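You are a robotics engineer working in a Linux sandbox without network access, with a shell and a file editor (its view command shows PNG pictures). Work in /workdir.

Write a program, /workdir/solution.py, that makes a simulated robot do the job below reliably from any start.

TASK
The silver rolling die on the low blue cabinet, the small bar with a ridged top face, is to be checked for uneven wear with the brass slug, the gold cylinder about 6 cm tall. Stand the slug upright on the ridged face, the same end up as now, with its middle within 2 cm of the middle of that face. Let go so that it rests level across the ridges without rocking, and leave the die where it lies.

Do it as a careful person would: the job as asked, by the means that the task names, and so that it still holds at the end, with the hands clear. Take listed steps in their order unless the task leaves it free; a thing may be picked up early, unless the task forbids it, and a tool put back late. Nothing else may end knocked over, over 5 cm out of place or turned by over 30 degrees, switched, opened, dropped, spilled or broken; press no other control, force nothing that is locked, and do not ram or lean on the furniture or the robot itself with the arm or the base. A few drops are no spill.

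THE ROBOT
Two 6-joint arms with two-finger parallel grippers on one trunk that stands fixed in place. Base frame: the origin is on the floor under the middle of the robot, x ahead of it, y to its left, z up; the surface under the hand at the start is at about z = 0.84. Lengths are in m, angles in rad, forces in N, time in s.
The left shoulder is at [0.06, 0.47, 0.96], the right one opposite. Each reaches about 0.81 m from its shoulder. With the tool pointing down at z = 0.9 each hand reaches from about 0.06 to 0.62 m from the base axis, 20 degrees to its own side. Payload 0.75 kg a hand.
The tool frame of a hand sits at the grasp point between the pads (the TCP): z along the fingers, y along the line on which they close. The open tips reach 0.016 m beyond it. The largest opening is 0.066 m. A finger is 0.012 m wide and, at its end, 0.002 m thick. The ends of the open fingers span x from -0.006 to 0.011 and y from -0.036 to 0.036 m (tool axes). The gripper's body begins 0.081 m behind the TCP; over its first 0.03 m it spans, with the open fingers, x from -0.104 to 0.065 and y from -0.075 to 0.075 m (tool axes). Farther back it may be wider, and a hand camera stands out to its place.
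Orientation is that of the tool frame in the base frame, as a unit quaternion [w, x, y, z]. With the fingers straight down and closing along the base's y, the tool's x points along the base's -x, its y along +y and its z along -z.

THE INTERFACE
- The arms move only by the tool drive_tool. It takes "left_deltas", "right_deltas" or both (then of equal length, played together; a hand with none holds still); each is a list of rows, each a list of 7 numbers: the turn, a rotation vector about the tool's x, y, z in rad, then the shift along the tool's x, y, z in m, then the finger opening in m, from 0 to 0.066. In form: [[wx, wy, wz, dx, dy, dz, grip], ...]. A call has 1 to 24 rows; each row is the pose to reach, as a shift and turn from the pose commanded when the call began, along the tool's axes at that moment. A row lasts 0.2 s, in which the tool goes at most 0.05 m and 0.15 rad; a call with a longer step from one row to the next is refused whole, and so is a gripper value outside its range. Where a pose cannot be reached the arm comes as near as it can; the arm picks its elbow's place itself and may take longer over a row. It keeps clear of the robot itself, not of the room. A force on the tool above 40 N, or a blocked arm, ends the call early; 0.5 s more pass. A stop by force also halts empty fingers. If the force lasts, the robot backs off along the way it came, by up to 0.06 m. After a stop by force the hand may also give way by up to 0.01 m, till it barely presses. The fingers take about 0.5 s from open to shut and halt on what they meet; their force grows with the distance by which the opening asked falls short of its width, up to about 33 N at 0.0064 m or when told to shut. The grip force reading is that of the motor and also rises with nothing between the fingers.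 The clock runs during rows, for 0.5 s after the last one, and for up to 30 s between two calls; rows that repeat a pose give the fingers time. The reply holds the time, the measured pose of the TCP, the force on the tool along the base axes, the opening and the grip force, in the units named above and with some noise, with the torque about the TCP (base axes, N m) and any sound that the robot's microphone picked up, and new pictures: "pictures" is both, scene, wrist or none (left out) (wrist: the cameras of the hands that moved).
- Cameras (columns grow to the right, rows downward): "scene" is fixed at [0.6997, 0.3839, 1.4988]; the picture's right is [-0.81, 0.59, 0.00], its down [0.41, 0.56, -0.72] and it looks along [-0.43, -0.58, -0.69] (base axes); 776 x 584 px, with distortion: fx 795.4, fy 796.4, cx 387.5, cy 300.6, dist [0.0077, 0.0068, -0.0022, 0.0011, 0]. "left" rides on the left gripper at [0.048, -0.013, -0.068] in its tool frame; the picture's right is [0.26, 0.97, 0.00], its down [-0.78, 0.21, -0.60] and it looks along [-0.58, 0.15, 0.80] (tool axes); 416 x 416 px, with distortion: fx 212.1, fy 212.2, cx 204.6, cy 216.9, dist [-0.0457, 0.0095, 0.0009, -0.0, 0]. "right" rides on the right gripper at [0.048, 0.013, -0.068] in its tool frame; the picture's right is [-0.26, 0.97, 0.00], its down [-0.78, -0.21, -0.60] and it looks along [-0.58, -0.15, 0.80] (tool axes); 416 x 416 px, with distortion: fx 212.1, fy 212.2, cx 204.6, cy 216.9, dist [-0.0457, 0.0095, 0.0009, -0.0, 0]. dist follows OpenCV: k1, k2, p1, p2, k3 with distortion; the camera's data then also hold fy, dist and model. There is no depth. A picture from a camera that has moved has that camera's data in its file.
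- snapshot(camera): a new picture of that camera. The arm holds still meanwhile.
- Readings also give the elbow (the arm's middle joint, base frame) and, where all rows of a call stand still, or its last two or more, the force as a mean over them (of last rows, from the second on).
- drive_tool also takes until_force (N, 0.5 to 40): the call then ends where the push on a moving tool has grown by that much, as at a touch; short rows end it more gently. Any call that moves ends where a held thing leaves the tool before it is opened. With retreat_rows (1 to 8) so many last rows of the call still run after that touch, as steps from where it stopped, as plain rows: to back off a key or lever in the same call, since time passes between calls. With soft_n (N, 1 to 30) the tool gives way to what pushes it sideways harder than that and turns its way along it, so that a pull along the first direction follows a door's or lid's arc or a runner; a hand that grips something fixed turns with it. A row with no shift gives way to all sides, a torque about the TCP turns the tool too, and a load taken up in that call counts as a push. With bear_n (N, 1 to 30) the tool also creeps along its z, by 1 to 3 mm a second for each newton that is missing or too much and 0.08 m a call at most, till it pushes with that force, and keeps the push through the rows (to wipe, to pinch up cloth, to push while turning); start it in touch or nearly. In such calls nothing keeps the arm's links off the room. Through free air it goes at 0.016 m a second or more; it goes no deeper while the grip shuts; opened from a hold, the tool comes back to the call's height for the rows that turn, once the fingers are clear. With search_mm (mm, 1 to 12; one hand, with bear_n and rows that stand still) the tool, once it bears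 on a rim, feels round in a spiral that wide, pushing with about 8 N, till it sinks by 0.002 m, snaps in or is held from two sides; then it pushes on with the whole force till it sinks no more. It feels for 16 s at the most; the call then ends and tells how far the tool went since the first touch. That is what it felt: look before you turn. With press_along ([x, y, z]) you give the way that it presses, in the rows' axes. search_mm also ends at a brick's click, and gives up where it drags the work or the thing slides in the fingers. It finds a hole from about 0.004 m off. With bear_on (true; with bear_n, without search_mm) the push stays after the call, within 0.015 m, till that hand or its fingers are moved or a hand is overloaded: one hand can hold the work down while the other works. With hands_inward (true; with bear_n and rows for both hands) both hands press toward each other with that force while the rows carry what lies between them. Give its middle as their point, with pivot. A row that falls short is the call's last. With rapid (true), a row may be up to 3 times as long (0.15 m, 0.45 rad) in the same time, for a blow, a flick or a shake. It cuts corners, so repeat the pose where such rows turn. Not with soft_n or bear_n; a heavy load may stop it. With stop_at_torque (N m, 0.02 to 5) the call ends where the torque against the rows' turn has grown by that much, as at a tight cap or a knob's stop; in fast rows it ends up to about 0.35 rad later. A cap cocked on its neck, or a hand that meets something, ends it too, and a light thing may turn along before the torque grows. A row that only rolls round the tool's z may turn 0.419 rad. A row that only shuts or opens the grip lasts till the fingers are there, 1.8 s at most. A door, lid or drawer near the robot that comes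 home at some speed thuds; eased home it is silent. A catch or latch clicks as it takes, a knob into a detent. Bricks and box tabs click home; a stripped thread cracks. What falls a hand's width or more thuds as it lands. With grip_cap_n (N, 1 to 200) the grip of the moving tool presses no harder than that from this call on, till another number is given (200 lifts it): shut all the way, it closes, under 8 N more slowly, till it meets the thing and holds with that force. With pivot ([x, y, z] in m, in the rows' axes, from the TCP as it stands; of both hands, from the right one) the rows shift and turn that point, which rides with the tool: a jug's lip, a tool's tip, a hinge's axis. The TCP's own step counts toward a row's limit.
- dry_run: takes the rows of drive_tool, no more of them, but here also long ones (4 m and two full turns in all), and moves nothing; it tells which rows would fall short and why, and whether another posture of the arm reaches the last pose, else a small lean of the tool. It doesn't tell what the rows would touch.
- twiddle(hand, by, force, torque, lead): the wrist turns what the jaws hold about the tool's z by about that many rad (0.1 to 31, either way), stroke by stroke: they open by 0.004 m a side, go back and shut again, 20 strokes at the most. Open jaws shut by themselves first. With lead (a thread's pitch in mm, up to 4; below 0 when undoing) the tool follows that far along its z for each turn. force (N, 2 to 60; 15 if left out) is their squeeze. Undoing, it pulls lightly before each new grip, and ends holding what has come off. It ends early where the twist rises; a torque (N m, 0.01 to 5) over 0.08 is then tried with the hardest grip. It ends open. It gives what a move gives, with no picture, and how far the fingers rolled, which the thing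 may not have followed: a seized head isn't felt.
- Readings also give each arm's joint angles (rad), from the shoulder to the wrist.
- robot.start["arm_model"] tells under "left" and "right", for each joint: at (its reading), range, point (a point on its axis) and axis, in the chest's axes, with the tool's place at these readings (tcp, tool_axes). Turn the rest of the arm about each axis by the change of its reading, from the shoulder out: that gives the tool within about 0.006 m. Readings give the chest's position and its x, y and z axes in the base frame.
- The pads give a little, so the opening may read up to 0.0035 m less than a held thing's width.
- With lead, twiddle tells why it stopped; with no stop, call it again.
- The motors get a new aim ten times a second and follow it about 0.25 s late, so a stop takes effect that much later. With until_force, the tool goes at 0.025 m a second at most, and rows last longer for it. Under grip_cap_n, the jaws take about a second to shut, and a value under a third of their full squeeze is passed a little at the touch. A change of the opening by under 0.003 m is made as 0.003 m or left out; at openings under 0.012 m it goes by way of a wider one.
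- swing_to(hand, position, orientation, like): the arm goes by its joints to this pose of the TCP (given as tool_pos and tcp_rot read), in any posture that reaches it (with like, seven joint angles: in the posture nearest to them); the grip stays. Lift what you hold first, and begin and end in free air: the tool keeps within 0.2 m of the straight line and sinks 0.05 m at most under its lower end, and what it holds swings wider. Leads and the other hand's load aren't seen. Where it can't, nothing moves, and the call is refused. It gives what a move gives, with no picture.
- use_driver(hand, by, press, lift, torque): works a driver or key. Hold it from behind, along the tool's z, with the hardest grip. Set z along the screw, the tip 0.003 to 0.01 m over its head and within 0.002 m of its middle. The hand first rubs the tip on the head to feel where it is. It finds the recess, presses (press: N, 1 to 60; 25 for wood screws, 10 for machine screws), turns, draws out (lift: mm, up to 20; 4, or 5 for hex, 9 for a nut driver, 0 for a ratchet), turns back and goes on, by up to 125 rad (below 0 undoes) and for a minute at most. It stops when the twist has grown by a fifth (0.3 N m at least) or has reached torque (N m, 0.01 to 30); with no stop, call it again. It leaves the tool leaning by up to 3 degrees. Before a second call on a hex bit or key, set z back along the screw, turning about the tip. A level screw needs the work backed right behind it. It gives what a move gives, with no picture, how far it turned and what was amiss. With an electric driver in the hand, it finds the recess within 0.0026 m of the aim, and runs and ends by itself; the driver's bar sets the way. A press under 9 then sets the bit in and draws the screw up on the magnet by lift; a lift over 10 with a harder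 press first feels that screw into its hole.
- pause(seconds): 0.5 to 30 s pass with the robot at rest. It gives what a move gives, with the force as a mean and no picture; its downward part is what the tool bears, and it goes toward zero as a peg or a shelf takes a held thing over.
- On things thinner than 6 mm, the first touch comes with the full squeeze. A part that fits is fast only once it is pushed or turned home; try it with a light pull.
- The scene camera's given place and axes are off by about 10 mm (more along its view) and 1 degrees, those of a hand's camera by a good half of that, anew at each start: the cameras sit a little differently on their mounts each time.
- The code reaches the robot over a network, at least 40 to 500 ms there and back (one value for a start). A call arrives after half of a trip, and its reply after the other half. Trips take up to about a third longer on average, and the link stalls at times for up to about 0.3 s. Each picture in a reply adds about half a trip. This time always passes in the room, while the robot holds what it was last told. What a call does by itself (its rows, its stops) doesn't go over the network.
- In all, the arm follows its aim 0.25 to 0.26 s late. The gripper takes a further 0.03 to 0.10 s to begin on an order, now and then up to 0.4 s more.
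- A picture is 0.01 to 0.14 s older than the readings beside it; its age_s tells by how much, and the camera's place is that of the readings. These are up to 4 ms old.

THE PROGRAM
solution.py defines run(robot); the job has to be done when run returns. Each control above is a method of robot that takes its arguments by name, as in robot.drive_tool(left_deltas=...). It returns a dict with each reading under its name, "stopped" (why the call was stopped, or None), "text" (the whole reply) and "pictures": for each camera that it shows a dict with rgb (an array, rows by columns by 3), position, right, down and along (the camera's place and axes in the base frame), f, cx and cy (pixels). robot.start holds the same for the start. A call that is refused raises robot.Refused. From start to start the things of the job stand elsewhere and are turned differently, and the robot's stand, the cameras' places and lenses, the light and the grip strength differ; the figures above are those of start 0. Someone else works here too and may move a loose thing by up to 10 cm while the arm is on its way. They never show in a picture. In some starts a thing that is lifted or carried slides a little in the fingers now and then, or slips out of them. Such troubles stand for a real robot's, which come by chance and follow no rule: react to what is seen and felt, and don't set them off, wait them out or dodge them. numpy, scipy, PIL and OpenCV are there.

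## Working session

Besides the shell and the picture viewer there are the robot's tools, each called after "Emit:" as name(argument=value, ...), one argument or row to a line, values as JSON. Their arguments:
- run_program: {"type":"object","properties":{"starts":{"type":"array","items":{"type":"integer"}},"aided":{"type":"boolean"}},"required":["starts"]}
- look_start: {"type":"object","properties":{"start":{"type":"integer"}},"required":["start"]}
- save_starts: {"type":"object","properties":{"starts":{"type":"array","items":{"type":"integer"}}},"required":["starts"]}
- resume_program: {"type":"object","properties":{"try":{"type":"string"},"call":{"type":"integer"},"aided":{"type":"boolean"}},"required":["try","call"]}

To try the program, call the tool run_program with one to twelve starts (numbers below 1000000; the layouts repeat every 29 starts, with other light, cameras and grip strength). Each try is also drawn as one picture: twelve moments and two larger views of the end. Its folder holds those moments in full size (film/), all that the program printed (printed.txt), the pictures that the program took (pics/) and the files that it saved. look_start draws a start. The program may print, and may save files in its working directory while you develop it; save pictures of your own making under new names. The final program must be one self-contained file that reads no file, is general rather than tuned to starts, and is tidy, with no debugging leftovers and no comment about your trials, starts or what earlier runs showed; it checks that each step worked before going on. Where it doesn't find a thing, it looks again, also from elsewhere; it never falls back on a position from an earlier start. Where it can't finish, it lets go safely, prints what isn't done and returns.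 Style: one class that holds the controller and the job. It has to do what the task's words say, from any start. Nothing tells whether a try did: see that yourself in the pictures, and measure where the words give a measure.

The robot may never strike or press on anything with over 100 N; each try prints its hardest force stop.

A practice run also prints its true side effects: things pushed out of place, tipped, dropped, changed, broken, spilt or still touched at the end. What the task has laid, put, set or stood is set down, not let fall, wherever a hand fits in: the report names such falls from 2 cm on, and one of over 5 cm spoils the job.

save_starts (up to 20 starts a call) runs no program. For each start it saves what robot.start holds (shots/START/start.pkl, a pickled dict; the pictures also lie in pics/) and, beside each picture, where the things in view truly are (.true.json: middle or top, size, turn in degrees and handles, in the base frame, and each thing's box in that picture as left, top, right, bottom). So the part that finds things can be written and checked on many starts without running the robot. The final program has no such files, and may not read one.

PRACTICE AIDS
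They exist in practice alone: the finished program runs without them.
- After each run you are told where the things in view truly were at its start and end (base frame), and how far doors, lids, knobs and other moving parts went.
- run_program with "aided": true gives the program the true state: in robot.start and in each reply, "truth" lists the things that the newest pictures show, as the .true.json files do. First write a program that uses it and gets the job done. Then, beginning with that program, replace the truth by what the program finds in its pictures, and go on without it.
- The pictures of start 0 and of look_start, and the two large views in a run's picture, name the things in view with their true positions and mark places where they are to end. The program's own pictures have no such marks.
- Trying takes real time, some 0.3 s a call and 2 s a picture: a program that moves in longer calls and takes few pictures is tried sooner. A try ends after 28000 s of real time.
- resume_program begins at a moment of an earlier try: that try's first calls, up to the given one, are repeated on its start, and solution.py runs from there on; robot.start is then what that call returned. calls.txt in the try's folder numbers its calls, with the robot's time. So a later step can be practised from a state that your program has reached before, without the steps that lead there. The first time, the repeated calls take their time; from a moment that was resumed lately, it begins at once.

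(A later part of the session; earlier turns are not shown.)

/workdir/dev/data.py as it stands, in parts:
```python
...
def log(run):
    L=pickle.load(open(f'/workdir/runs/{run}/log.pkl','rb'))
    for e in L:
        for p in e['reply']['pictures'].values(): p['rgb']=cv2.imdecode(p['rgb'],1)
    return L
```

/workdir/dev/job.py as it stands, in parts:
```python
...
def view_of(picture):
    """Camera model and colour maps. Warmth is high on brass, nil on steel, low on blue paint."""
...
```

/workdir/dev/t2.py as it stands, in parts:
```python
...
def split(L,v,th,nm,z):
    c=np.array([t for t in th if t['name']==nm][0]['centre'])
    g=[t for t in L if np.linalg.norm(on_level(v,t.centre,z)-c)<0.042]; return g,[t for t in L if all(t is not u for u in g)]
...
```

```bash
cd /workdir; cat dev/job.py
```

```text
"""Stand the brass slug on the middle of the rolling die's ridged face.

Things are found by fitting the outlines of their shapes to the pictures. The
scene camera gives their rough places. The hand camera guides the grasp and the
setting down: it sees slug and die from the fingers, so that the error of the
arm's readings drops out.
"""
import itertools
from types import SimpleNamespace

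import cv2
import numpy as np
from scipy import ndimage
from scipy.spatial.transform import Rotation

UP = np.array([0.0, 0.0, 1.0])
TABLE = 0.84
SLUG_RADIUS, SLUG_HEIGHT, SLUG_CHAMFER = 0.015, 0.06, 0.002
DIE_SIZE = np.array([0.10, 0.04, 0.022])
PLATE_SIZE = np.array([0.11, 0.06, 0.014])

RING = np.array([[np.cos(a), np.sin(a), 0] for a in np.radians(np.arange(0, 360, 10))])
CUBE = np.array(list(itertools.product((-0.5, 0.5), repeat=3)))
SHAPES = {
    'slug': np.vstack([RING * SLUG_RADIUS - UP * SLUG_HEIGHT / 2,
                       RING * SLUG_RADIUS + UP * (SLUG_HEIGHT / 2 - SLUG_CHAMFER),
                       RING * (SLUG_RADIUS - SLUG_CHAMFER) + UP * SLUG_HEIGHT / 2]),
    'die': CUBE * DIE_SIZE,
    'plate': CUBE * PLATE_SIZE,
}
CELL = 0.004
GRID = np.moveaxis(np.mgrid[0.16:0.92:CELL, -0.56:0.4:CELL, 0:1][..., 0], 0, -1)
GOOD_FIT = 0.45

OPEN = 0.066
LIFT_RADIUS = 0.66    # from the shoulder; the slug is drawn in to here before it is lifted
CARRY_RADIUS = 0.70   # the farthest that an arm bears the slug
CARRY_HEIGHT = 0.04   # of the slug's foot over the cabinet
TOLERANCE = 0.012     # between the middles of slug and die
ATTEMPTS = 8


def turn(axis, angle):
    return Rotation.from_euler(axis, angle).as_matrix()


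def apart(a, b):
    """Level distance between points."""
    return np.linalg.norm(a[..., :2] - b[..., :2], axis=-1)


def thing_at(kind, centre, axes):
    return SimpleNamespace(kind=kind, centre=centre, axes=axes, score=0.0)


def foot_of(slug):
    return slug.centre - slug.axes[:, 2] * SLUG_HEIGHT / 2


def face_of(die):
    return die.centre + die.axes[:, 2] * DIE_SIZE[2] / 2


def clearance(points, blocks):
    """Level distance from each point to the nearest block, up to 0.1 m."""
    gaps = [np.full(points.shape[:-1], 0.1)]
    for block in blocks:
        beyond = np.abs((points - block.centre) @ block.axes) - SHAPES[block.kind].max(axis=0)
        gaps.append(np.linalg.norm(beyond[..., :2].clip(0), axis=-1))
    return np.min(gaps, axis=0)


def view_of(picture):
    """Camera model and colour maps. Warmth is high on brass, nil on steel, low on blue paint."""
    logs = np.log(cv2.GaussianBlur(picture['rgb'].astype(np.float32), (0, 0), 0.8) + 6)
    light = logs.mean(axis=2)
    warmth = (logs[..., 0] + logs[..., 1]) / 2 - logs[..., 2]
    neutral = np.abs(warmth) < 0.2
    warmth -= np.median(warmth[neutral & (light <= np.median(light[neutral]))])
    behind_slug = np.where(ndimage.maximum_filter(warmth, 5) > 0.4, np.nan, 0).astype(np.float32)
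    return SimpleNamespace(
        origin=np.array(picture['position']),
        axes=np.array([picture['right'], picture['down'], picture['along']]),
        focal=np.array([picture['f'], picture.get('fy', picture['f'])]),
        centre=np.array([picture['cx'], picture['cy']]),
        dist=picture.get('dist', np.zeros(5)),
        warmth=warmth,
        gold=np.clip(warmth / 0.5, -0.2, 1),
        grey=np.clip(1 + warmth / 0.4, 0, 1.1) + behind_slug,
        light=light + behind_slug)


def project(view, points):
    local = (points - view.origin) @ view.axes.T
    flat = local[..., :2] / np.maximum(local[..., 2:], 0.005)
    k1, k2, p1, p2, k3 = view.dist
    near, skew = np.clip(flat, -1.5, 1.5), np.array([p2, p1])
    r2 = (near ** 2).sum(axis=-1, keepdims=True)
    bent = flat * (1 + r2 * (k1 + r2 * (k2 + r2 * k3))) + 2 * near * (near @ skew)[..., None] + r2 * skew
    return bent * view.focal + view.centre


def sample(image, pixels):
    """Values at these pixels, NaN outside the picture."""
    places = np.clip(pixels, -9, 9999).astype(np.float32).reshape(len(pixels), -1, 2)
    return cv2.remap(image, places, None, cv2.INTER_LINEAR, borderValue=np.nan).reshape(pixels.shape[:-1])


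def on_level(view, point, height):
    """Where the line of sight through a point meets that height."""
    return view.origin + (point - view.origin) * (height - view.origin[2]) / (point[2] - view.origin[2])


def rim(view, corners, count):
    """Points along the outline of a convex body, and their outward normals in the picture."""
    pixels = project(view, corners)
    hull = cv2.convexHull(pixels.astype(np.float32), returnPoints=False)[:, 0]
    hull = np.r_[hull, hull[0]]
    sides = np.diff(pixels[hull], axis=0)
    length = np.linalg.norm(sides, axis=1) + 1e-9
    place = np.interp((np.arange(count) + 0.5) / count * length.sum(),
                      np.r_[0, np.cumsum(length)], np.arange(len(hull)))
    side, share = place.astype(int), place[:, None] % 1
    points = corners[hull[side]] * (1 - share) + corners[hull[side + 1]] * share
    return points, (sides / length[:, None])[side, ::-1] * [1, -1]


def outline(view, thing):
    """The rim of a thing and, for a block, that of its top face."""
    corners = thing.centre + SHAPES[thing.kind] @ thing.axes.T
    if thing.kind == 'slug':
        return rim(view, corners, 90)
    return tuple(map(np.vstack, zip(rim(view, corners, 60), rim(view, corners[1::2], 60))))


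def contrast(view, kind, inside, outside):
    if kind == 'slug':
        return sample(view.gold, inside) - sample(view.gold, outside)
    shade = np.abs(sample(view.light, inside) - sample(view.light, outside)).clip(0, 0.5)
    return sample(view.grey, inside) - sample(view.grey, outside) + shade / 2


def rate(view, thing):
    """Up to 1, by how well the picture bears out a thing's outline and colour."""
    points, normals = outline(view, thing)
    pixels, middle = project(view, points), project(view, thing.centre)
    step = contrast(view, thing.kind, pixels - 2 * normals, pixels + 2 * normals)
    colour = sample(view.gold if thing.kind == 'slug' else view.grey,
                    middle + (pixels - middle)[:, None] * np.linspace(0.2, 0.9, 6)[:, None])
    seen = np.isfinite(step)
    if seen.mean() < 0.3 or np.isnan(colour).all():
        return 0.0
    edges = np.clip(step[seen] / 0.3, -1, 1).sum() / (seen.sum() + 0.3 * (~seen).sum())
    return edges * np.nanmean(np.clip(colour / 0.5, 0, 1))


def fit(view, guess, leeway):
    """Draw a guessed thing onto the edges within about leeway (m), near its height and lean."""
    thing = thing_at(guess.kind, guess.centre, guess.axes)
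    lean_play = 0.07 if guess.kind == 'slug' else 0.02
    for reach in np.geomspace(leeway * view.focal[0] / np.linalg.norm(guess.centre - view.origin), 1.2, 11):
        points, normals = outline(view, thing)
        pixels = project(view, points)
        steps = np.linspace(-2.5, 2.5, 21) * reach
        across = pixels[:, None] + steps[:, None] * normals[:, None]
        half = max(1.0, reach / 4) * normals[:, None]
        edge = np.nan_to_num(contrast(view, thing.kind, across - half, across + half)).clip(0) ** 3
        edge = edge * np.exp(-0.5 * (steps / reach) ** 2)
        offset = edge @ steps / (edge.sum(axis=1) + 1e-12)
        weight = edge.max(axis=1) / (edge.max(axis=1) + 0.15 ** 3)
        weight *= 0.3 / (1 + (reach / 3) ** 2) / (1 + (offset / reach) ** 2)
        shifted = project(view, points[:, None] + 1e-4 * np.eye(3)) - pixels[:, None]
        slope = (shifted * normals[:, None]).sum(axis=2) / 1e-4
        jacobian = np.c_[slope, np.cross(points - thing.centre, slope)]
        axis = thing.axes[:, 2]
        prior = np.diag([1e3, 1e3, 0.012 ** -2, 1, 1, 1])
        prior[3:, 3:] += (np.eye(3) - np.outer(axis, axis)) / lean_play ** 2
        back = np.r_[0, 0, guess.centre[2] - thing.centre[2], np.cross(axis, guess.axes[:, 2])]
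        change = np.linalg.solve(jacobian.T @ (weight[:, None] * jacobian) + prior,
                                 jacobian.T @ (weight * offset) + prior @ back)
        thing.centre = thing.centre + change[:3]
        thing.axes = Rotation.from_rotvec(change[3:]).as_matrix() @ thing.axes
    thing.score = rate(view, thing)
    return thing


def track(view, guess):
    return max((fit(view, guess, leeway) for leeway in (0.003, 0.006, 0.011)), key=lambda thing: thing.score)


def upright(thing):
    return turn('z', np.arctan2(thing.axes[1, 0], thing.axes[0, 0]))


def cabinet_top(view):
    """The cells of GRID within the largest stretch of blue."""
    blue = ndimage.binary_opening(sample(view.warmth, project(view, GRID + TABLE * UP)) < -0.15, iterations=2)
    labels, count = ndimage.label(ndimage.binary_dilation(blue, iterations=5))
    top = np.zeros(blue.shape, np.uint8)
    if count:
        largest = blue & (labels == np.argmax(np.bincount(labels[blue])))
        cv2.fillConvexPoly(top, cv2.convexHull(cv2.findNonZero(largest.astype(np.uint8))), 1)
    return ndimage.binary_dilation(top, iterations=3)


def guesses(view, kind, floor, region):
    """Likely places in a region of GRID, where slices through the picture match the footprint."""
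    shape = SHAPES[kind]
    height = np.ptp(shape[:, 2])
    mask = np.clip(view.gold * 1.5 if kind == 'slug' else (view.grey - 0.4) * 2, 0, 1)
    slices = [sample(mask, project(view, GRID + UP * (floor + height * share))) for share in (0.1, 0.5, 0.9)]
    footprint = np.nan_to_num((np.fmin.reduce(slices) + slices[2]) / 2, nan=0.3)
    yaws = np.radians([0] if kind == 'slug' else np.arange(0, 180, 10))
    matches = []
    for yaw in yaws:
        inside = np.zeros((43, 43), np.uint8)
        corners = (shape @ turn('z', yaw).T)[:, 1::-1] / CELL + 21
        cv2.fillConvexPoly(inside, cv2.convexHull(np.round(corners * 16).astype(np.int32)), 1, shift=4)
        border = cv2.dilate(inside, np.ones((7, 7), np.uint8)) - inside
        matches.append(cv2.filter2D(footprint, -1, inside / inside.sum() - border / border.sum()))
    best, which = np.max(matches, axis=0), np.argmax(matches, axis=0)
    peaks = np.argwhere((best == ndimage.maximum_filter(best, 9)) & (best > 0.1) & region)
    peaks = sorted(map(tuple, peaks), key=lambda peak: -best[peak])[:7]
    return [thing_at(kind, GRID[peak] + UP * (floor + height / 2), turn('z', yaws[which[peak]])) for peak in peaks]


def search(view, kind, floor, region, expected=()):
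    """Things of a kind, the best first. What fits a plate as well is not the die."""
    found = []
    for guess in [*expected, *guesses(view, kind, floor, region)]:
        thing = track(view, guess)
        thing.rank = thing.score
        if kind == 'die':
            plate = thing_at('plate', on_level(view, thing.centre, guess.centre[2] - 0.004), upright(thing))
            rival = track(view, plate).score
            thing.rank -= max(rival, 0.4) / 2
            if rival > thing.score - 0.05:
                continue
        if thing.score > GOOD_FIT:
            found.append(thing)
    return sorted(found, key=lambda thing: -thing.rank)


class SlugOnDie:
    """Arm controller and job.

    A pose is [x, y, z, tilt, roll]: the tool stays in the upright plane through its shoulder,
    tilted outward from straight down. A step that fails raises RuntimeError.
    """

    def __init__(self, robot):
        self.robot = robot
        self.reply = self.start = robot.start
        chest, axes = np.array(self.reply['chest position']), np.array(self.reply['chest axes'])
        self.arms = []
        for name, model in self.start['arm_model'].items():
            points = chest + np.array([*model['point'][1::2][:3], model['tcp']]) @ axes
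            self.arm = SimpleNamespace(name=name, shoulder=points[0], grip=OPEN,
                                       links=np.linalg.norm(np.diff(points, axis=0), axis=1),
                                       sag=np.array([0, 0.008, 0, 0, 0]))
            self.arm.command = self.tool()
            self.arms.append(self.arm)
        self.tilt = self.roll = 0.0
        self.slug = self.die = None
        self.held = None       # the slug in the tool's frame
        self.taken_from = None
        self.blocks = []       # what lies on the cabinet, in the frame in which the slug was last seen
        self.mistaken = []     # what the scene camera showed and a hand camera did not

    # The arm

    def tool(self):
        w, x, y, z = self.reply[self.arm.name + '_tcp_rot']
        return np.array(self.reply[self.arm.name + '_tool_pos']), Rotation.from_quat([x, y, z, w]).as_matrix()

    def radius(self, point):
        return apart(point, self.arm.shoulder)

    def outward(self, point):
        return np.r_[point[:2] - self.arm.shoulder[:2], 0] / self.radius(point)

    def pose_of(self, place, axes):
        out = self.outward(place)
        axes = turn('z', -np.arctan2(out[1], out[0])) @ axes
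        tilt = np.arctan2(axes[0, 2], -axes[2, 2])
        axes = turn('y', tilt - np.pi) @ axes
        return np.r_[place, tilt, np.arctan2(axes[1, 0], axes[0, 0])]

    def pose(self):
        return self.pose_of(*self.tool())

    def joints(self, pose):
        """Waist, shoulder, elbow, wrist and roll for a pose."""
        upper, fore, hand = self.arm.links
        span, tilt = pose[:3] - self.arm.shoulder, pose[3]
        out, up = np.hypot(*span[:2]) - hand * np.sin(tilt), span[2] + hand * np.cos(tilt)
        bend = np.arccos(np.clip((out ** 2 + up ** 2 - upper ** 2 - fore ** 2) / (2 * upper * fore), -1, 0.99))
        lift = np.arctan2(up, out) + np.arctan2(fore * np.sin(bend), upper + fore * np.cos(bend))
        return np.array([np.arctan2(span[1], span[0]), lift, bend, lift - bend - tilt + np.pi / 2, pose[4]])

    def frame(self, joints):
        """The tool's place and axes for these joints."""
        slopes, waist = joints[1] - np.cumsum([0, joints[2], joints[3]]), turn('z', joints[0])
        place = self.arm.shoulder + waist @ [self.arm.links @ np.cos(slopes), 0, self.arm.links @ np.sin(slopes)]
        return place, waist @ turn('y', np.pi / 2 - slopes[2]) @ turn('z', joints[4])

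    def lead(self):
        """How far the command is ahead of each joint."""
        return self.joints(self.pose_of(*self.arm.command)) - self.joints(self.pose())

    def drive(self, frames, pictures='none'):
        """Command the tool through these frames; False if it was stopped."""
        origin, basis = self.arm.command
        rows = [np.zeros(6)]
        for place, axes in frames:
            row, last = np.r_[Rotation.from_matrix(basis.T @ axes).as_rotvec(), (place - origin) @ basis], rows[-1]
            count = int(1 + max(np.linalg.norm((row - last)[:3]) / 0.13, np.linalg.norm((row - last)[3:]) / 0.045))
            rows += list(np.linspace(last, row, count + 1)[1:])
        rows = rows[1:25]
        deltas = [[*row.tolist(), self.arm.grip] for row in rows]
        self.reply = self.robot.drive_tool(pictures=pictures, **{self.arm.name + '_deltas': deltas})
        if self.reply['stopped']:
            self.arm.command = self.tool()
< truncated lines 325-343 >
...nge) * friction - lead)
            frames.append(self.frame(joints + lead))
        if self.drive(frames):
            lead = self.lead()
            slid = (np.sign(change) * (self.joints(self.pose()) - first) > 0.004) & (np.abs(change) > 0.002)
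            sag = np.where(slid, lead - np.sign(change) * friction,
                           np.clip(self.arm.sag, lead - friction, lead + friction))
            self.arm.sag = np.clip(sag, [-0.01, -0.005, -0.02, -0.02, -0.01], [0.01, 0.034, 0.02, 0.02, 0.01])

    def move(self, goal, step, within):
        for _ in range(4):
            self.glide(goal, step)
            miss = np.linalg.norm(self.pose()[:3] - goal[:3])
            if miss < within:
                return
        if miss > within + 0.012:
            raise RuntimeError(f'the {self.arm.name} hand stayed {miss * 1e3:.0f} mm short of its aim')

    def set_grip(self, opening):
        self.arm.grip = opening
        self.drive([self.arm.command] * 4)
        return self.reply[self.arm.name + '_width']

    def load_sag(self):
        """What the slug's weight adds to the joints' sag."""
        return np.array([0, 0.018 * self.radius(self.pose()), 0, 0, 0])

    def unload(self):
        self.held = None
        self.arm.sag = self.arm.sag - self.load_sag()

    def short_of(self, point, back, up):
        """The working pose that far short of a point and above it."""
        return np.r_[point - back * self.outward(point) + up * UP, self.tilt, self.roll]

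    def park(self, arms):
        """Take these hands aside, out of the way and out of the scene camera's view."""
        working = self.arm
        for self.arm in arms:
            if abs(self.pose()[1]) < 0.4:
                self.move(np.r_[self.arm.shoulder + [0.25, 0, 0.14], 0, 0], 0.04, 0.03)
        self.arm = working

    # Looking

    def look(self, camera='wrist'):
        self.drive([self.arm.command], camera)
        return view_of(self.reply['pictures'][self.arm.name if camera == 'wrist' else camera])

    def overviews(self):
        """Views of the whole cabinet top, and whether they are the scene camera's."""
        if self.reply is self.start:
            yield view_of(self.reply['pictures']['scene']), True
        self.park(self.arms)
        yield self.look('scene'), True
        for self.arm in self.arms:
            for ahead, aside in ((0.3, 0.2), (0.42, 0.3)):
                self.move(np.array([ahead, np.sign(self.arm.shoulder[1]) * aside, 1.1, 0.35, 0]), 0.04, 0.03)
                yield self.look(), False
            self.park([self.arm])

    def survey(self):
        """Find slug, die and plates roughly."""
        found, self.blocks = {}, []
        for view, from_scene in self.overviews():
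            top = cabinet_top(view)
            for kind in SHAPES:
                things = search(view, kind, TABLE, top)
                for thing in things:
                    thing.centre = on_level(view, thing.centre, TABLE + SHAPES[kind][:, 2].max())
                    thing.axes = upright(thing)
                things = [thing for thing in things if not from_scene or not any(
                    other.kind == kind and apart(other.centre, thing.centre) < 0.01 for other in self.mistaken)]
                if kind == 'plate':
                    self.blocks += [thing for thing in things if thing.score > 0.65]
                elif things:
                    found.setdefault(kind, things[0])
            if len(found) == 2:
                self.slug, self.die = found['slug'], found['die']
                self.blocks.append(self.die)
                return
        raise RuntimeError('not found: ' + ' and '.join(kind for kind in ('slug', 'die') if kind not in found))

    def refind(self, view, thing):
        """The thing in a hand camera's view, where it was or up to 0.15 m from there."""
        floor = thing.centre[2] - SHAPES[thing.kind][:, 2].max()
        guess = thing_at(thing.kind, thing.centre, upright(thing))
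        found = search(view, thing.kind, floor, apart(GRID, thing.centre) < 0.15, [guess])
        if not found:
            self.mistaken.append(thing)
            raise RuntimeError(f'the {self.arm.name} hand camera does not show the {thing.kind}')
        return found[0]

    def inspect(self, thing):
        """Look at a thing from close above."""
        for _ in range(3):
            self.move(self.short_of(np.r_[thing.centre[:2], TABLE], 0.11, 0.15), 0.035, 0.02)
            view = self.look()
            before, thing = thing, self.refind(view, thing)
            if apart(before.centre, thing.centre) < 0.05:
                break
        return view, thing

    def watch_slug(self):
        """Look how the slug sits in the fingers."""
        view = self.look()
        place, axes = self.tool()
        expected = [thing_at('slug', place + axes @ self.held.centre - drop * UP, axes @ self.held.axes)
                    for drop in (0, 0.012)]
        self.slug = max((track(view, guess) for guess in expected), key=lambda slug: slug.score)
        if self.slug.score < GOOD_FIT:
            raise RuntimeError('the slug is not seen between the fingers')
        self.held = thing_at('slug', (self.slug.centre - place) @ axes, axes.T @ self.slug.axes)
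        return view

    # The job

    def free_spot(self):
        """A clear place on the cabinet within easy reach of both arms."""
        reach = np.max([apart(GRID, arm.shoulder) for arm in self.arms], axis=0)
        merit = (np.minimum(clearance(GRID, self.blocks), 0.06) - 3 * (reach - LIFT_RADIUS + 0.02).clip(0)
                 - 0.1 * apart(GRID, self.slug.centre))
        return GRID[np.unravel_index(np.argmax(merit), merit.shape)]

    def choose_arm(self):
        """Choose hand and tilt; gives a place to pass the slug over if no hand reaches both things."""
        def stretch(arm):
            return max(apart(self.slug.centre, arm.shoulder) - 0.035, apart(self.die.centre, arm.shoulder))

        taker, placer = (min(self.arms, key=lambda arm: apart(thing.centre, arm.shoulder))
                         for thing in (self.slug, self.die))
        self.arm, spot = min(self.arms, key=stretch), None
        if stretch(self.arm) > CARRY_RADIUS:
            self.arm = placer
            if apart(self.slug.centre, placer.shoulder) > CARRY_RADIUS + 0.035:
                self.arm, spot = taker, self.free_spot()
        self.choose_tilt([self.slug.centre, self.die.centre if spot is None else spot])
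        self.park([arm for arm in self.arms if arm is not self.arm])
        return spot

    def choose_tilt(self, places):
        """The steepest hand that leaves the elbow well bent at these places."""
        far = max(places, key=self.radius)
        for self.tilt in np.radians(np.arange(35, 59)):
            if self.joints(np.r_[far[:2], TABLE + 0.08, self.tilt, 0])[2] > 0.85:
                break
        self.roll = 0.0

    def align(self, axis, wanted):
        """The tilt and roll that turn an axis, riding with the tool, onto the wanted one."""
        pose, spin = self.pose(), np.cross(axis, wanted)
        out = self.outward(pose)
        return pose[3] - spin @ np.cross(UP, out), pose[4] + spin @ out / np.sin(pose[3])

    def grasp_point(self):
        """Above the slug's middle, and high enough for the gripper's body to clear the die."""
        height = max(0.039, 0.034 + 0.065 * np.sin(self.tilt) - 0.081 * np.cos(self.tilt))
        return foot_of(self.slug) + self.slug.axes[:, 2] * height

    def pick(self):
        rough = self.slug
        view, self.slug = self.inspect(rough)
        if apart(rough.centre, self.slug.centre) > 0.05:
            self.blocks = []
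        self.blocks = [thing_at(block.kind, block.centre + self.slug.centre - rough.centre, block.axes)
                       for block in self.blocks]
        self.blocks += search(view, 'plate', foot_of(self.slug)[2], apart(GRID, self.slug.centre) < 0.15)
        for _ in range(3):
            self.move(self.short_of(self.grasp_point(), 0.045, 0.04), 0.02, 0.008)
            before, self.slug = self.slug, self.refind(self.look(), self.slug)
            if apart(before.centre, self.slug.centre) < 0.02:
                break
        self.roll = np.clip(self.align(UP, self.slug.axes[:, 2])[1], -0.2, 0.2)
        for _ in range(3):
            self.move(self.short_of(self.grasp_point(), -0.002, 0), 0.008, 0.004)
            self.slug = track(self.look(), self.slug)
            if self.slug.score < GOOD_FIT:
                raise RuntimeError('the slug is not between the fingers')
            if np.linalg.norm(self.short_of(self.grasp_point(), -0.002, 0)[:3] - self.pose()[:3]) < 0.005:
                break
        width = self.set_grip(0.0)
        if not -0.008 < width - 2 * SLUG_RADIUS < 0.004:
            raise RuntimeError(f'the fingers shut to {width * 1e3:.0f} mm, which is not the slug')
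        place, axes = self.tool()
        self.held = thing_at('slug', (self.slug.centre - place) @ axes * [1, 0, 1], axes.T @ self.slug.axes)
        self.arm.sag = self.arm.sag + self.load_sag()
        self.taken_from = foot_of(self.slug)
        self.watch_slug()

    def holding_at(self, foot):
        """The pose that brings the held slug's foot to a point."""
        pose = np.r_[foot, self.tilt, self.roll]
        for _ in range(3):
            pose[:3] = foot - self.frame(self.joints(pose))[1] @ foot_of(self.held)
        return pose

    def draw_in(self):
        """Slide the slug toward the shoulder, by the clearest way, to where the arm can lift it."""
        foot = foot_of(self.slug)
        excess = self.radius(foot) - LIFT_RADIUS
        if excess < 0.005 or clearance(foot, [self.die]) < 0.005:
            return
        ways = {angle: np.linspace(foot, foot - turn('z', angle) @ self.outward(foot) * excess / np.cos(angle), 12)[2:]
                for angle in np.radians(np.arange(-50, 51, 10))}
        angle = max(ways, key=lambda a: min(clearance(ways[a], self.blocks).min(), 0.035) - 0.005 * abs(a))
        self.glide(self.holding_at(ways[angle][-1]), 0.005)
        self.watch_slug()
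        self.taken_from = np.r_[foot_of(self.slug)[:2], self.taken_from[2]]

    def lift(self):
        self.draw_in()
        rise = CARRY_HEIGHT - (DIE_SIZE[2] if clearance(self.taken_from, [self.die]) < 0.005 else 0)
        self.move(self.holding_at(self.taken_from + rise * UP), 0.012, 0.005)
        self.watch_slug()
        if foot_of(self.slug)[2] < self.taken_from[2] + rise - 0.025:
            raise RuntimeError('the slug did not come up with the hand')

    def centre_over_die(self):
        """Bring the slug upright over the middle of the face, seeing both in one picture."""
        back, gap = 0.025, CARRY_HEIGHT - DIE_SIZE[2] + 0.004
        for _ in range(7):
            face = face_of(self.die)
            self.move(self.holding_at(face - back * self.outward(face) + gap * UP), 0.016, 0.005)
            self.die = self.refind(self.watch_slug(), self.die)
            axis, normal = self.slug.axes[:, 2], self.die.axes[:, 2]
            leaning = axis @ normal < np.cos(np.radians(4.5))
            if not back and not leaning and apart(foot_of(self.slug), face_of(self.die)) < 0.004:
                return
            if leaning:
                self.tilt, self.roll = np.clip(self.align(axis, normal), [0.3, -0.6], [1.15, 0.6])
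            if apart(face, face_of(self.die)) < 0.03:
                back, gap = 0, 0.01
            else:
                back, gap = 0.025, CARRY_HEIGHT - DIE_SIZE[2] + 0.004
        if apart(foot_of(self.slug), face_of(self.die)) > TOLERANCE:
            raise RuntimeError('the slug could not be brought over the middle of the die')

    def set_down(self, spot):
        """Lower the slug till the hand stops following, and open without a jolt."""
        self.move(self.holding_at(spot + 0.006 * UP), 0.006, 0.004)
        sag, goal = self.arm.sag, self.holding_at(spot - 0.01 * UP)
        for _ in range(5):
            self.glide(goal, 0.003)
            self.arm.sag = sag
            if self.pose()[2] - goal[2] > 0.006:
                break
            goal[2] -= 0.007
        self.unload()
        self.drive([self.frame(self.joints(self.pose()) + self.arm.sag)])
        self.let_go()

    def let_go(self):
        """Open, and draw back clear of the slug."""
        if self.arm.grip != OPEN and self.set_grip(OPEN) < OPEN - 0.01:
            self.set_grip(OPEN)
        pose = self.pose()
        if pose[2] < TABLE + 0.13:
            way = np.r_[UP - self.outward(pose), 0, 0]
            self.move(pose + 0.05 * way, 0.01, 0.02)
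            self.move(pose + 0.11 * way, 0.025, 0.02)

    def check(self):
        """Distance between the middles of the standing slug and the die's face."""
        view = self.look()
        self.slug, self.die = self.refind(view, self.slug), self.refind(view, self.die)
        foot, face = foot_of(self.slug), face_of(self.die)
        if abs(foot[2] - face[2]) > 0.016 or self.slug.axes[:, 2] @ self.die.axes[:, 2] < np.cos(np.radians(15)):
            raise RuntimeError('the slug does not stand on the die')
        return apart(on_level(view, foot, face[2]), face)

    def put_on_table(self, spot):
        self.move(self.holding_at(spot + CARRY_HEIGHT * UP), 0.016, 0.005)
        self.set_down(spot)

    def attempt(self):
        self.survey()
        spot = self.choose_arm()
        if spot is not None:
            self.pick()
            self.lift()
            self.put_on_table(np.r_[spot[:2], self.taken_from[2]])
            return False
        self.die = self.inspect(self.die)[1]
        self.pick()
        self.lift()
        self.centre_over_die()
        self.set_down(face_of(self.die))
        offset = self.check()
        if offset > TOLERANCE:
            raise RuntimeError(f'the slug stands {offset * 1e3:.0f} mm off the middle')
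        print(f'Done: the slug stands on the die, {offset * 1e3:.0f} mm from the middle of its face.')
        return True

    def recover(self):
        """Put back what is held and get the hand clear."""
        try:
            if self.held:
                self.put_on_table(self.taken_from)
        except (RuntimeError, self.robot.Refused) as trouble:
            print(f'While putting the slug back: {trouble}.')
        try:
            if self.held:
                self.set_down(np.r_[self.pose()[:2], self.taken_from[2]])
            self.let_go()
        except (RuntimeError, self.robot.Refused) as trouble:
            print(f'While letting go: {trouble}.')

    def run(self):
        for _ in range(ATTEMPTS):
            try:
                if self.attempt():
                    return
            except (RuntimeError, self.robot.Refused) as trouble:
                print(f'Starting over: {trouble}.')
                self.recover()
        print('Not done: the slug does not stand on the middle of the die.')


def run(robot):
    SlugOnDie(robot).run()
```

```bash
cd /workdir; cat dev/logwrap.py; cat dev/data.py; cat dev/multi.py; cat dev/show.py; ls runs | tail -20
```

```text
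# ---- development wrapper ----
import pickle as _pk, sys as _sys, time as _time
class _Rec:
    def __init__(s, robot):
        s._r = robot; s.Refused = robot.Refused; s.start = robot.start; s.log = []
        s._add('start', {}, robot.start)
    def _add(s, name, kw, r):
        d = dict(r); d['pictures'] = {c: dict(p, rgb=cv2.imencode('.png', np.ascontiguousarray(p['rgb']))[1]) for c, p in (r.get('pictures') or {}).items()}
        f = _sys._getframe(2); st = []; goal = None
        while f is not None:
            if isinstance(f.f_locals.get('self'), SlugOnDie):
                st.append(f.f_code.co_name); job = f.f_locals['self']
                if f.f_code.co_name == 'glide': goal = f.f_locals['goal']
            f = f.f_back
        tag = '.'.join(x for x in st[::-1] if x not in ('g', 'run', 'attempt', 'drive', 'glide', 'look'))
        s.log.append(dict(name=name, kw=kw, reply=d, tag=tag, stack=st))
        line = '#%d %.1f %s' % (len(s.log) - 1, r['time_s'], tag)
        if st:
            h = job.arm.name; old = job.reply; job.reply = r; p = job.pose(); job.reply = old
            line += ' %s w%.1f F%.0f' % (h[0], r[h + '_width'] * 1e3, np.linalg.norm(r[h + '_contact_force']))
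            if goal is not None: line += ' err %s r%.3f t%.0f/%.0f' % (np.round((p - goal)[:3] * 1e3).astype(int), job.radius(goal), *np.degrees(goal[3:]))
        if d['pictures']:
            line += ' ' + ' '.join('%s %s t%s' % (x['name'][-4:].strip(), np.round(np.array(x['centre']) * 1e3).astype(int), x.get('tilt')) for x in r.get('truth', []) if x['name'] in ('brass slug', 'rolling die'))
        if r.get('stopped'): line += ' STOP ' + r['stopped'][:150]
        print(line)
    def __getattr__(s, name):
        def call(**kw):
            r = getattr(s._r, name)(**kw); s._add(name, kw, r); return r
        return call
def _spy(name):
    f = getattr(SlugOnDie, name)
    def g(self, *a):
        r = f(self, *a); t = r if name == 'refind' else self.slug
        for t in ([self.slug, self.die] if name == 'survey' else [t]):
            print('     saw', t.kind, np.round(t.centre * 1e3).astype(int), 'lean', np.round(np.degrees(t.axes[:2, 2]), 1), 'yaw %.0f score %.2f' % (np.degrees(np.arctan2(t.axes[1, 0], t.axes[0, 0])), t.score), np.round(self.held.centre * 1e3, 1) if name == 'watch_slug' else '')
        return r
    setattr(SlugOnDie, name, g)
for _n in ('survey', 'refind', 'watch_slug'): _spy(_n)
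_run = run
def run(robot):
    old = _sys.stdout; _sys.stdout = open('out.txt', 'w', buffering=1); rec = _Rec(robot)
    try: _run(rec)
    finally:
        _sys.stdout = old; _pk.dump(rec.log, open('log.pkl', 'wb'))
        print(' / '.join(l[:110] for l in open('out.txt').read().strip().split('\n') if l[0] not in '# '))
import pickle,json,cv2,numpy as np,glob
def shots(s):
    d=pickle.load(open(f'/workdir/shots/{s}/start.pkl','rb'))
    th=json.load(open(f'/workdir/shots/{s}/pics/000_scene.true.json'))['things']
    return d,th
def log(run):
    L=pickle.load(open(f'/workdir/runs/{run}/log.pkl','rb'))
    for e in L:
        for p in e['reply']['pictures'].values(): p['rgb']=cv2.imdecode(p['rgb'],1)
    return L
import sys,cv2,numpy as np
sys.path.insert(0,'/workdir/dev')
from data import *
tags=sys.argv[1].split(','); rows=[]
for run in sys.argv[2:]:
    L=log(run); ims=[]
    for tg in tags:
        im=np.zeros((416,416,3),np.uint8)
        for e in L:
            for c,p in e['reply']['pictures'].items():
                if e['tag']==tg and c!='scene': im=p['rgb'][::-1,::-1,::-1].copy()
        cv2.putText(im,run[4:]+' '+tg,(5,20),0,0.6,(0,0,255),2); ims.append(cv2.resize(im,(312,312),interpolation=cv2.INTER_AREA))
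    rows.append(np.hstack(ims))
cv2.imwrite('/workdir/dev/s.png',np.vstack(rows))
import sys,time; sys.path.insert(0,'/workdir/dev')
from data import *; from see import *
def draw(im,v,t,col,txt=''):
    P=project(v,tuple(outline(v,t,60))[0])
    for q in P: cv2.circle(im,tuple(np.round(q).astype(int)),1,col,-1)
    cv2.putText(im,txt,tuple(np.round(P.min(0)).astype(int)),0,0.5,col,1)
if __name__=='__main__':
  ims=[]
  for s in map(int,sys.argv[1:]):
    d,th=shots(s); p=d['pictures']['scene']; v=view_of(p,0.02); im=p['rgb'][...,::-1].copy(); reg=cabinet_top(v)
    for q in project(v,GRID[reg&~ndimage.binary_erosion(reg)]+TABLE*UP): cv2.circle(im,tuple(np.round(q).astype(int)),1,(255,0,255),-1)
    for t in search(v,'slug',0.84,reg,3): draw(im,v,t,(0,255,0),'%.2f'%t.score)
    for t in search(v,'die',0.84,reg,7): draw(im,v,t,(0,0,255),'%.2f/%.2f'%(t.score,t.rival))
    ims.append(cv2.resize(im,None,fx=.85,fy=.85,interpolation=cv2.INTER_AREA))
  cv2.imwrite('dev/s.png',np.vstack([np.hstack(ims[i:i+3]) for i in range(0,len(ims),3)]))
009_start8
009_start9
010_start14
010_start17
010_start20
010_start3
011_start14
011_start3
012_start104
012_start105
012_start106
012_start107
012_start108
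012_start109
012_start110
012_start111
012_start112
012_start113
012_start114
012_start115
```

```bash
cd /workdir; sed -n 322,346p dev/job.py; head -75 runs/012_start115/out.txt | cut -c1-220
```

```text
        if self.reply['stopped']:
            self.arm.command = self.tool()
        else:
            self.arm.command = origin + basis @ rows[-1][3:], basis @ Rotation.from_rotvec(rows[-1][:3]).as_matrix()
        if self.held and self.reply[self.arm.name + '_width'] < SLUG_RADIUS:
            self.unload()
            raise RuntimeError('the slug slipped out of the fingers')
        return not self.reply['stopped']

    def glide(self, goal, step):
        """Go straight to a pose, leading each joint by its friction and its sag."""
        start, lead = self.pose(), self.lead()
        first = joints = self.joints(start)
        way = goal - start
        count = int(np.clip(np.ceil(max(np.linalg.norm(way[:3]) / step, np.linalg.norm(way[3:]) / 0.09)), 1, 20))
        frames = []
        for pose in np.linspace(start, goal, count + 1)[1:]:
            change = self.joints(pose) - joints
            joints = joints + change
            friction = np.array([3.5, 4 + 26 * self.radius(pose) + 5 * bool(self.held), 8.5, 5.5, 4]) * 1e-3
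            lead += np.clip(np.abs(change) / 0.002, 0, 1) * (self.arm.sag + np.sign(change) * friction - lead)
            frames.append(self.frame(joints + lead))
        if self.drive(frames):
            lead = self.lead()
            slid = (np.sign(change) * (self.joints(self.pose()) - first) > 0.004) & (np.abs(change) > 0.002)
#0 0.0  slug [356  39 870] t0 die [419 -86 851] t0
     saw slug [360  49 870] lean [ 0. -0.] yaw -15 score 0.88 
     saw die [428 -77 851] lean [0. 0.] yaw 52 score 0.96 
#1 4.1 choose_arm.park.move l w65.9 F14 err [-1  2  2] r0.250 t0/0
#2 7.5 inspect.move r w65.9 F14 err [ 0 -2  0] r0.428 t35/0
#3 8.3 inspect r w65.9 F14 slug [356  39 870] t0 die [419 -86 851] t0
     saw die [423 -86 854] lean [-1.6 -0.6] yaw 52 score 1.00 
#4 10.2 pick.inspect.move r w65.9 F14 err [0 1 2] r0.490 t35/0
#5 10.9 pick.inspect r w65.9 F13 slug [356  39 870] t0 die [419 -86 851] t0
     saw slug [361  45 873] lean [-0.6  4. ] yaw 170 score 0.88 
#6 13.0 pick.move r w65.9 F14 err [ 1 -1 -1] r0.552 t35/0
#7 13.8 pick r w65.9 F13 slug [356  39 870] t0 die [419 -86 851] t0
     saw slug [356  44 873] lean [-1.3  1.9] yaw 179 score 1.00 
#8 16.2 pick.move r w65.9 F16 err [-2  1 -2] r0.595 t35/-4
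#9 17.0 pick r w65.9 F16 slug [356  39 870] t0 die [419 -86 851] t0
#10 17.9 pick.move r w65.9 F21 err [-2  0 -4] r0.592 t35/-4
#11 18.9 pick.move r w65.9 F9 err [0 1 3] r0.592 t35/-4
#12 19.7 pick r w65.9 F8 slug [356  39 870] t0 die [419 -86 851] t0
#13 21.6 pick.set_grip r w29.4 F6
#14 22.4 pick.watch_slug r w29.4 F6 slug [358  38 871] t1 die [419 -86 851] t0
     saw slug [355  41 876] lean [-1.1 -0.4] yaw 14 score 1.00 [10.2 -2.2  9.3]
#15 23.8 lift.move r w29.4 F12 err [-2 -1 -2] r0.593 t35/-4
#16 24.6 lift.watch_slug r w29.4 F13 slug [354  38 909] t1 die [419 -86 851] t0
     saw slug [352  41 913] lean [-1.  -0.2] yaw 56 score 0.99 [10.1 -2.5  9.2]
#17 27.4 centre_over_die.move r w29.4 F20 err [1 0 4] r0.506 t35/-4
#18 28.1 centre_over_die.watch_slug r w29.4 F19 slug [ 408 -107  915] t1 die [419 -86 851] t0
     saw slug [ 406 -105  921] lean [-1.4 -0.9] yaw 29 score 0.93 [10.5 -2.8  8.3]
     saw die [417 -85 855] lean [-0.7 -0.5] yaw 53 score 0.83 
#19 29.5 centre_over_die.move r w29.4 F16 err [-2  1 -1] r0.528 t35/-4
#20 30.3 centre_over_die.watch_slug r w29.4 F16 slug [417 -86 899] t1 die [419 -86 851] t0
     saw slug [414 -84 905] lean [-0.7  0.4] yaw 20 score 0.99 [10.4 -2.3  8.6]
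Starting over: the right hand camera does not show the die.
#21 33.1 recover.put_on_table.move r w29.4 F20 err [ 2  0 -3] r0.594 t35/-4
#22 34.9 recover.put_on_table.set_down.move r w29.4 F3 err [-1  1  0] r0.594 t35/-4
#23 36.7 recover.put_on_table.set_down r w29.4 F9 err [ 0  2 11] r0.594 t35/-4
#24 37.5 recover.put_on_table.set_down r w29.4 F7
#25 39.0 recover.put_on_table.set_down.let_go.set_grip r w65.9 F3
#26 41.2 recover.put_on_table.set_down.let_go.move r w65.9 F18 err [-1  0  1] r0.546 t37/-4
#27 42.6 recover.put_on_table.set_down.let_go.move r w65.9 F16 err [-1  1  1] r0.486 t37/-4
#28 46.3 survey.overviews.park.move r w65.9 F12 err [ 0 -1  0] r0.250 t0/0
#29 47.1 survey.overviews r w65.9 F11 slug [357  42 870] t0 die [419 -86 851] t0
     saw slug [361  52 870] lean [ 0. -0.] yaw -30 score 0.89 
     saw die [428 -77 851] lean [0. 0.] yaw 52 score 0.96 
#30 50.9 inspect.move r w65.9 F11 err [1 3 2] r0.428 t35/0
#31 51.7 inspect r w65.9 F12 slug [357  42 870] t0 die [419 -86 851] t0
     saw die [423 -86 853] lean [-1.7 -0.5] yaw 52 score 1.00 
#32 53.5 pick.inspect.move r w65.9 F14 err [2 2 5] r0.493 t35/0
#33 54.3 pick.inspect r w65.9 F14 slug [357  42 870] t0 die [419 -86 851] t0
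     saw slug [367  54 863] lean [-1.4  2.3] yaw 60 score 0.97 
#34 56.6 pick.move r w65.9 F15 err [-2  0 -1] r0.562 t35/0
#35 57.4 pick r w65.9 F16 slug [357  42 870] t0 die [419 -86 851] t0
     saw slug [356  47 874] lean [-1.   1.7] yaw 122 score 1.00 
#36 59.4 pick.move r w65.9 F18 err [ 0  0 -1] r0.598 t35/-3
#37 60.1 pick r w65.9 F17 slug [357  42 870] t0 die [419 -86 851] t0
#38 62.0 pick.set_grip r w29.1 F14
#39 62.8 pick.watch_slug r w29.1 F13 slug [359  41 870] t0 die [419 -86 851] t0
     saw slug [356  44 875] lean [-2.5 -0. ] yaw 20 score 1.00 [ 8.7 -2.6  2.6]
#40 64.3 lift.move r w29.1 F13 err [-1 -1 -5] r0.598 t35/-3
#41 65.1 lift.move r w29.1 F14 err [0 0 0] r0.598 t35/-3
#42 65.9 lift.watch_slug r w29.1 F13 slug [356  43 911] t1 die [419 -86 851] t0
     saw slug [353  46 916] lean [-2.9 -1.3] yaw 27 score 0.99 [ 8.3 -2.4  2.9]
#43 68.6 centre_over_die.move r w29.1 F19 err [-1  0  5] r0.507 t35/-3
#44 69.4 centre_over_die.move r w29.1 F4 err [ 0 -2  0] r0.507 t35/-3
#45 70.2 centre_over_die.watch_slug r w29.1 F4 slug [ 406 -109  910] t1 die [419 -86 851] t0
     saw slug [ 405 -106  914] lean [-3.2 -0.4] yaw 16 score 0.96 [ 8.6 -3.1  4.3]
     saw die [417 -84 855] lean [-1.3 -0.8] yaw 53 score 0.87 
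#46 71.6 centre_over_die.move r w29.1 F16 err [-3 -3 -5] r0.528 t35/-3
#47 72.5 centre_over_die.move r w29.1 F8 err [0 1 1] r0.528 t35/-3
#48 73.3 centre_over_die.watch_slug r w29.1 F6 slug [418 -86 903] t1 die [419 -86 851] t0
     saw slug [416 -83 907] lean [-3.  -0.8] yaw -21 score 0.96 [ 9.1 -2.5  4. ]
Starting over: the right hand camera does not show the die.
#49 76.1 recover.put_on_table.move r w29.1 F20 err [-1  1 -5] r0.597 t35/-3
#50 77.7 recover.put_on_table.set_down.move r w29.1 F4 err [ 1 -1 -1] r0.597 t35/-3
#51 79.5 recover.put_on_table.set_down r w29.1 F9 err [3 2 9] r0.597 t35/-3
#52 80.2 recover.put_on_table.set_down r w29.1 F12
```

```bash
cd /workdir; grep -n -B8 "Starting over" runs/012_start104/out.txt | cut -c1-220; grep -n -B5 "Starting over" runs/012_start105/out.txt | cut -c1-220 | head -30
```

```text
27-     saw die [385  21 846] lean [-0.9  0.3] yaw 76 score 0.78 
28-#18 29.2 centre_over_die.move r w28.8 F19 err [-1 -1 -2] r0.589 t35/-2
29-#19 30.1 centre_over_die.watch_slug r w28.8 F20 slug [389  25 899] t1 die [391  27 851] t0
30-     saw slug [383  21 895] lean [-0.2  1.9] yaw 168 score 0.96 [4.5 4.9 6.6]
31-     saw die [345 123 841] lean [0.2 0.3] yaw 90 score 0.55 
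32-#20 32.8 centre_over_die.move r w28.8 F24 err [ 0  1 -3] r0.634 t35/-2
33-#21 33.6 centre_over_die.watch_slug r w28.8 F24 slug [340 108 905] t1 die [391  27 851] t0
34-     saw slug [335 103 900] lean [-0.8  1.7] yaw -138 score 0.89 [4.3 4.7 7.2]
35:Starting over: the right hand camera does not show the die.
25-     saw slug [331 -86 915] lean [-1.  -0.8] yaw -23 score 0.99 [7.9 2.7 2.3]
26-     saw die [346 -65 854] lean [-0.4 -1.3] yaw 5 score 0.66 
27-#17 29.9 centre_over_die.move r w28.9 F15 err [ 0 -1 -2] r0.500 t35/1
28-#18 30.7 centre_over_die.watch_slug r w28.9 F15 slug [350 -69 899] t0 die [352 -67 851] t0
29-     saw slug [346 -67 903] lean [-0.6 -0.3] yaw -12 score 0.99 [8.2 2.7 1.8]
30:Starting over: the right hand camera does not show the die.
--
65-     saw slug [331 -86 914] lean [-0.1 -0.4] yaw -95 score 0.98 [5.8 2.5 4.3]
66-     saw die [346 -65 854] lean [-0.3 -1.2] yaw 5 score 0.67 
67-#46 77.9 centre_over_die.move r w29.3 F13 err [ 0  0 -1] r0.498 t35/-0
68-#47 78.7 centre_over_die.watch_slug r w29.3 F14 slug [351 -68 899] t0 die [352 -67 851] t0
69-     saw slug [347 -66 903] lean [0.1 0. ] yaw -100 score 0.98 [6.2 2.3 4.3]
70:Starting over: the right hand camera does not show the die.
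--
99-     saw slug [586 -78 914] lean [-0.5 -0.4] yaw 165 score 0.95 [8.6 2.1 2.6]
100-#70 121.0 centre_over_die.move r w28.9 F18 err [0 0 7] r0.476 t35/1
101-#71 121.9 centre_over_die.move r w28.9 F16 err [-1  1 -1] r0.476 t35/1
102-#72 122.7 centre_over_die.watch_slug r w28.9 F10 slug [335 -87 910] t1 die [352 -67 851] t0
103-     saw slug [331 -85 914] lean [-0.7 -0.5] yaw -130 score 0.98 [8.8 2.5 2.4]
104:Starting over: the right hand camera does not show the die.
--
133-     saw slug [590 -75 914] lean [-1. -1.] yaw 76 score 0.96 [8.5 1.7 2.9]
134-#95 165.6 centre_over_die.move r w28.9 F19 err [ 0 -1  6] r0.476 t35/1
135-#96 166.5 centre_over_die.move r w28.9 F15 err [ 0  0 -1] r0.476 t35/1
136-#97 167.3 centre_over_die.watch_slug r w28.9 F13 slug [335 -88 910] t1 die [352 -67 851] t0
137-     saw slug [331 -85 913] lean [-0.2 -0.1] yaw 163 score 0.97 [8.3 2.5 2.8]
138:Starting over: the right hand camera does not show the die.
--
171-     saw slug [329 -85 914] lean [-0.6 -1.1] yaw -85 score 0.97 [6.  2.6 2.7]
172-     saw die [346 -65 854] lean [-0.4 -1.3] yaw 5 score 0.65 
```

```bash
cd /workdir; cat > dev/pic.py <<'E'
import sys,cv2,numpy as np
sys.path.insert(0,'/workdir/dev')
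from data import *
import job as J
ims=[]
for a in sys.argv[1:]:
    run,n=a.split(':'); L=log(run); e=L[int(n)]
    for c,p in e['reply']['pictures'].items():
        v=J.view_of(p)
        im=p['rgb'][::-1,::-1,::-1].copy(); cv2.putText(im,a,(5,20),0,0.6,(0,0,255),2)
        g=np.nan_to_num(v.grey,nan=0.0)[::-1,::-1]; g=cv2.cvtColor((g/1.1*255).astype(np.uint8),cv2.COLOR_GRAY2BGR)
        ims.append(np.vstack([im,g]))
cv2.imwrite('/workdir/dev/s.png',np.hstack(ims))
E
python dev/pic.py 012_start115:20 012_start104:19 012_start105:18 012_start105:72
```

```text
(no output)
```

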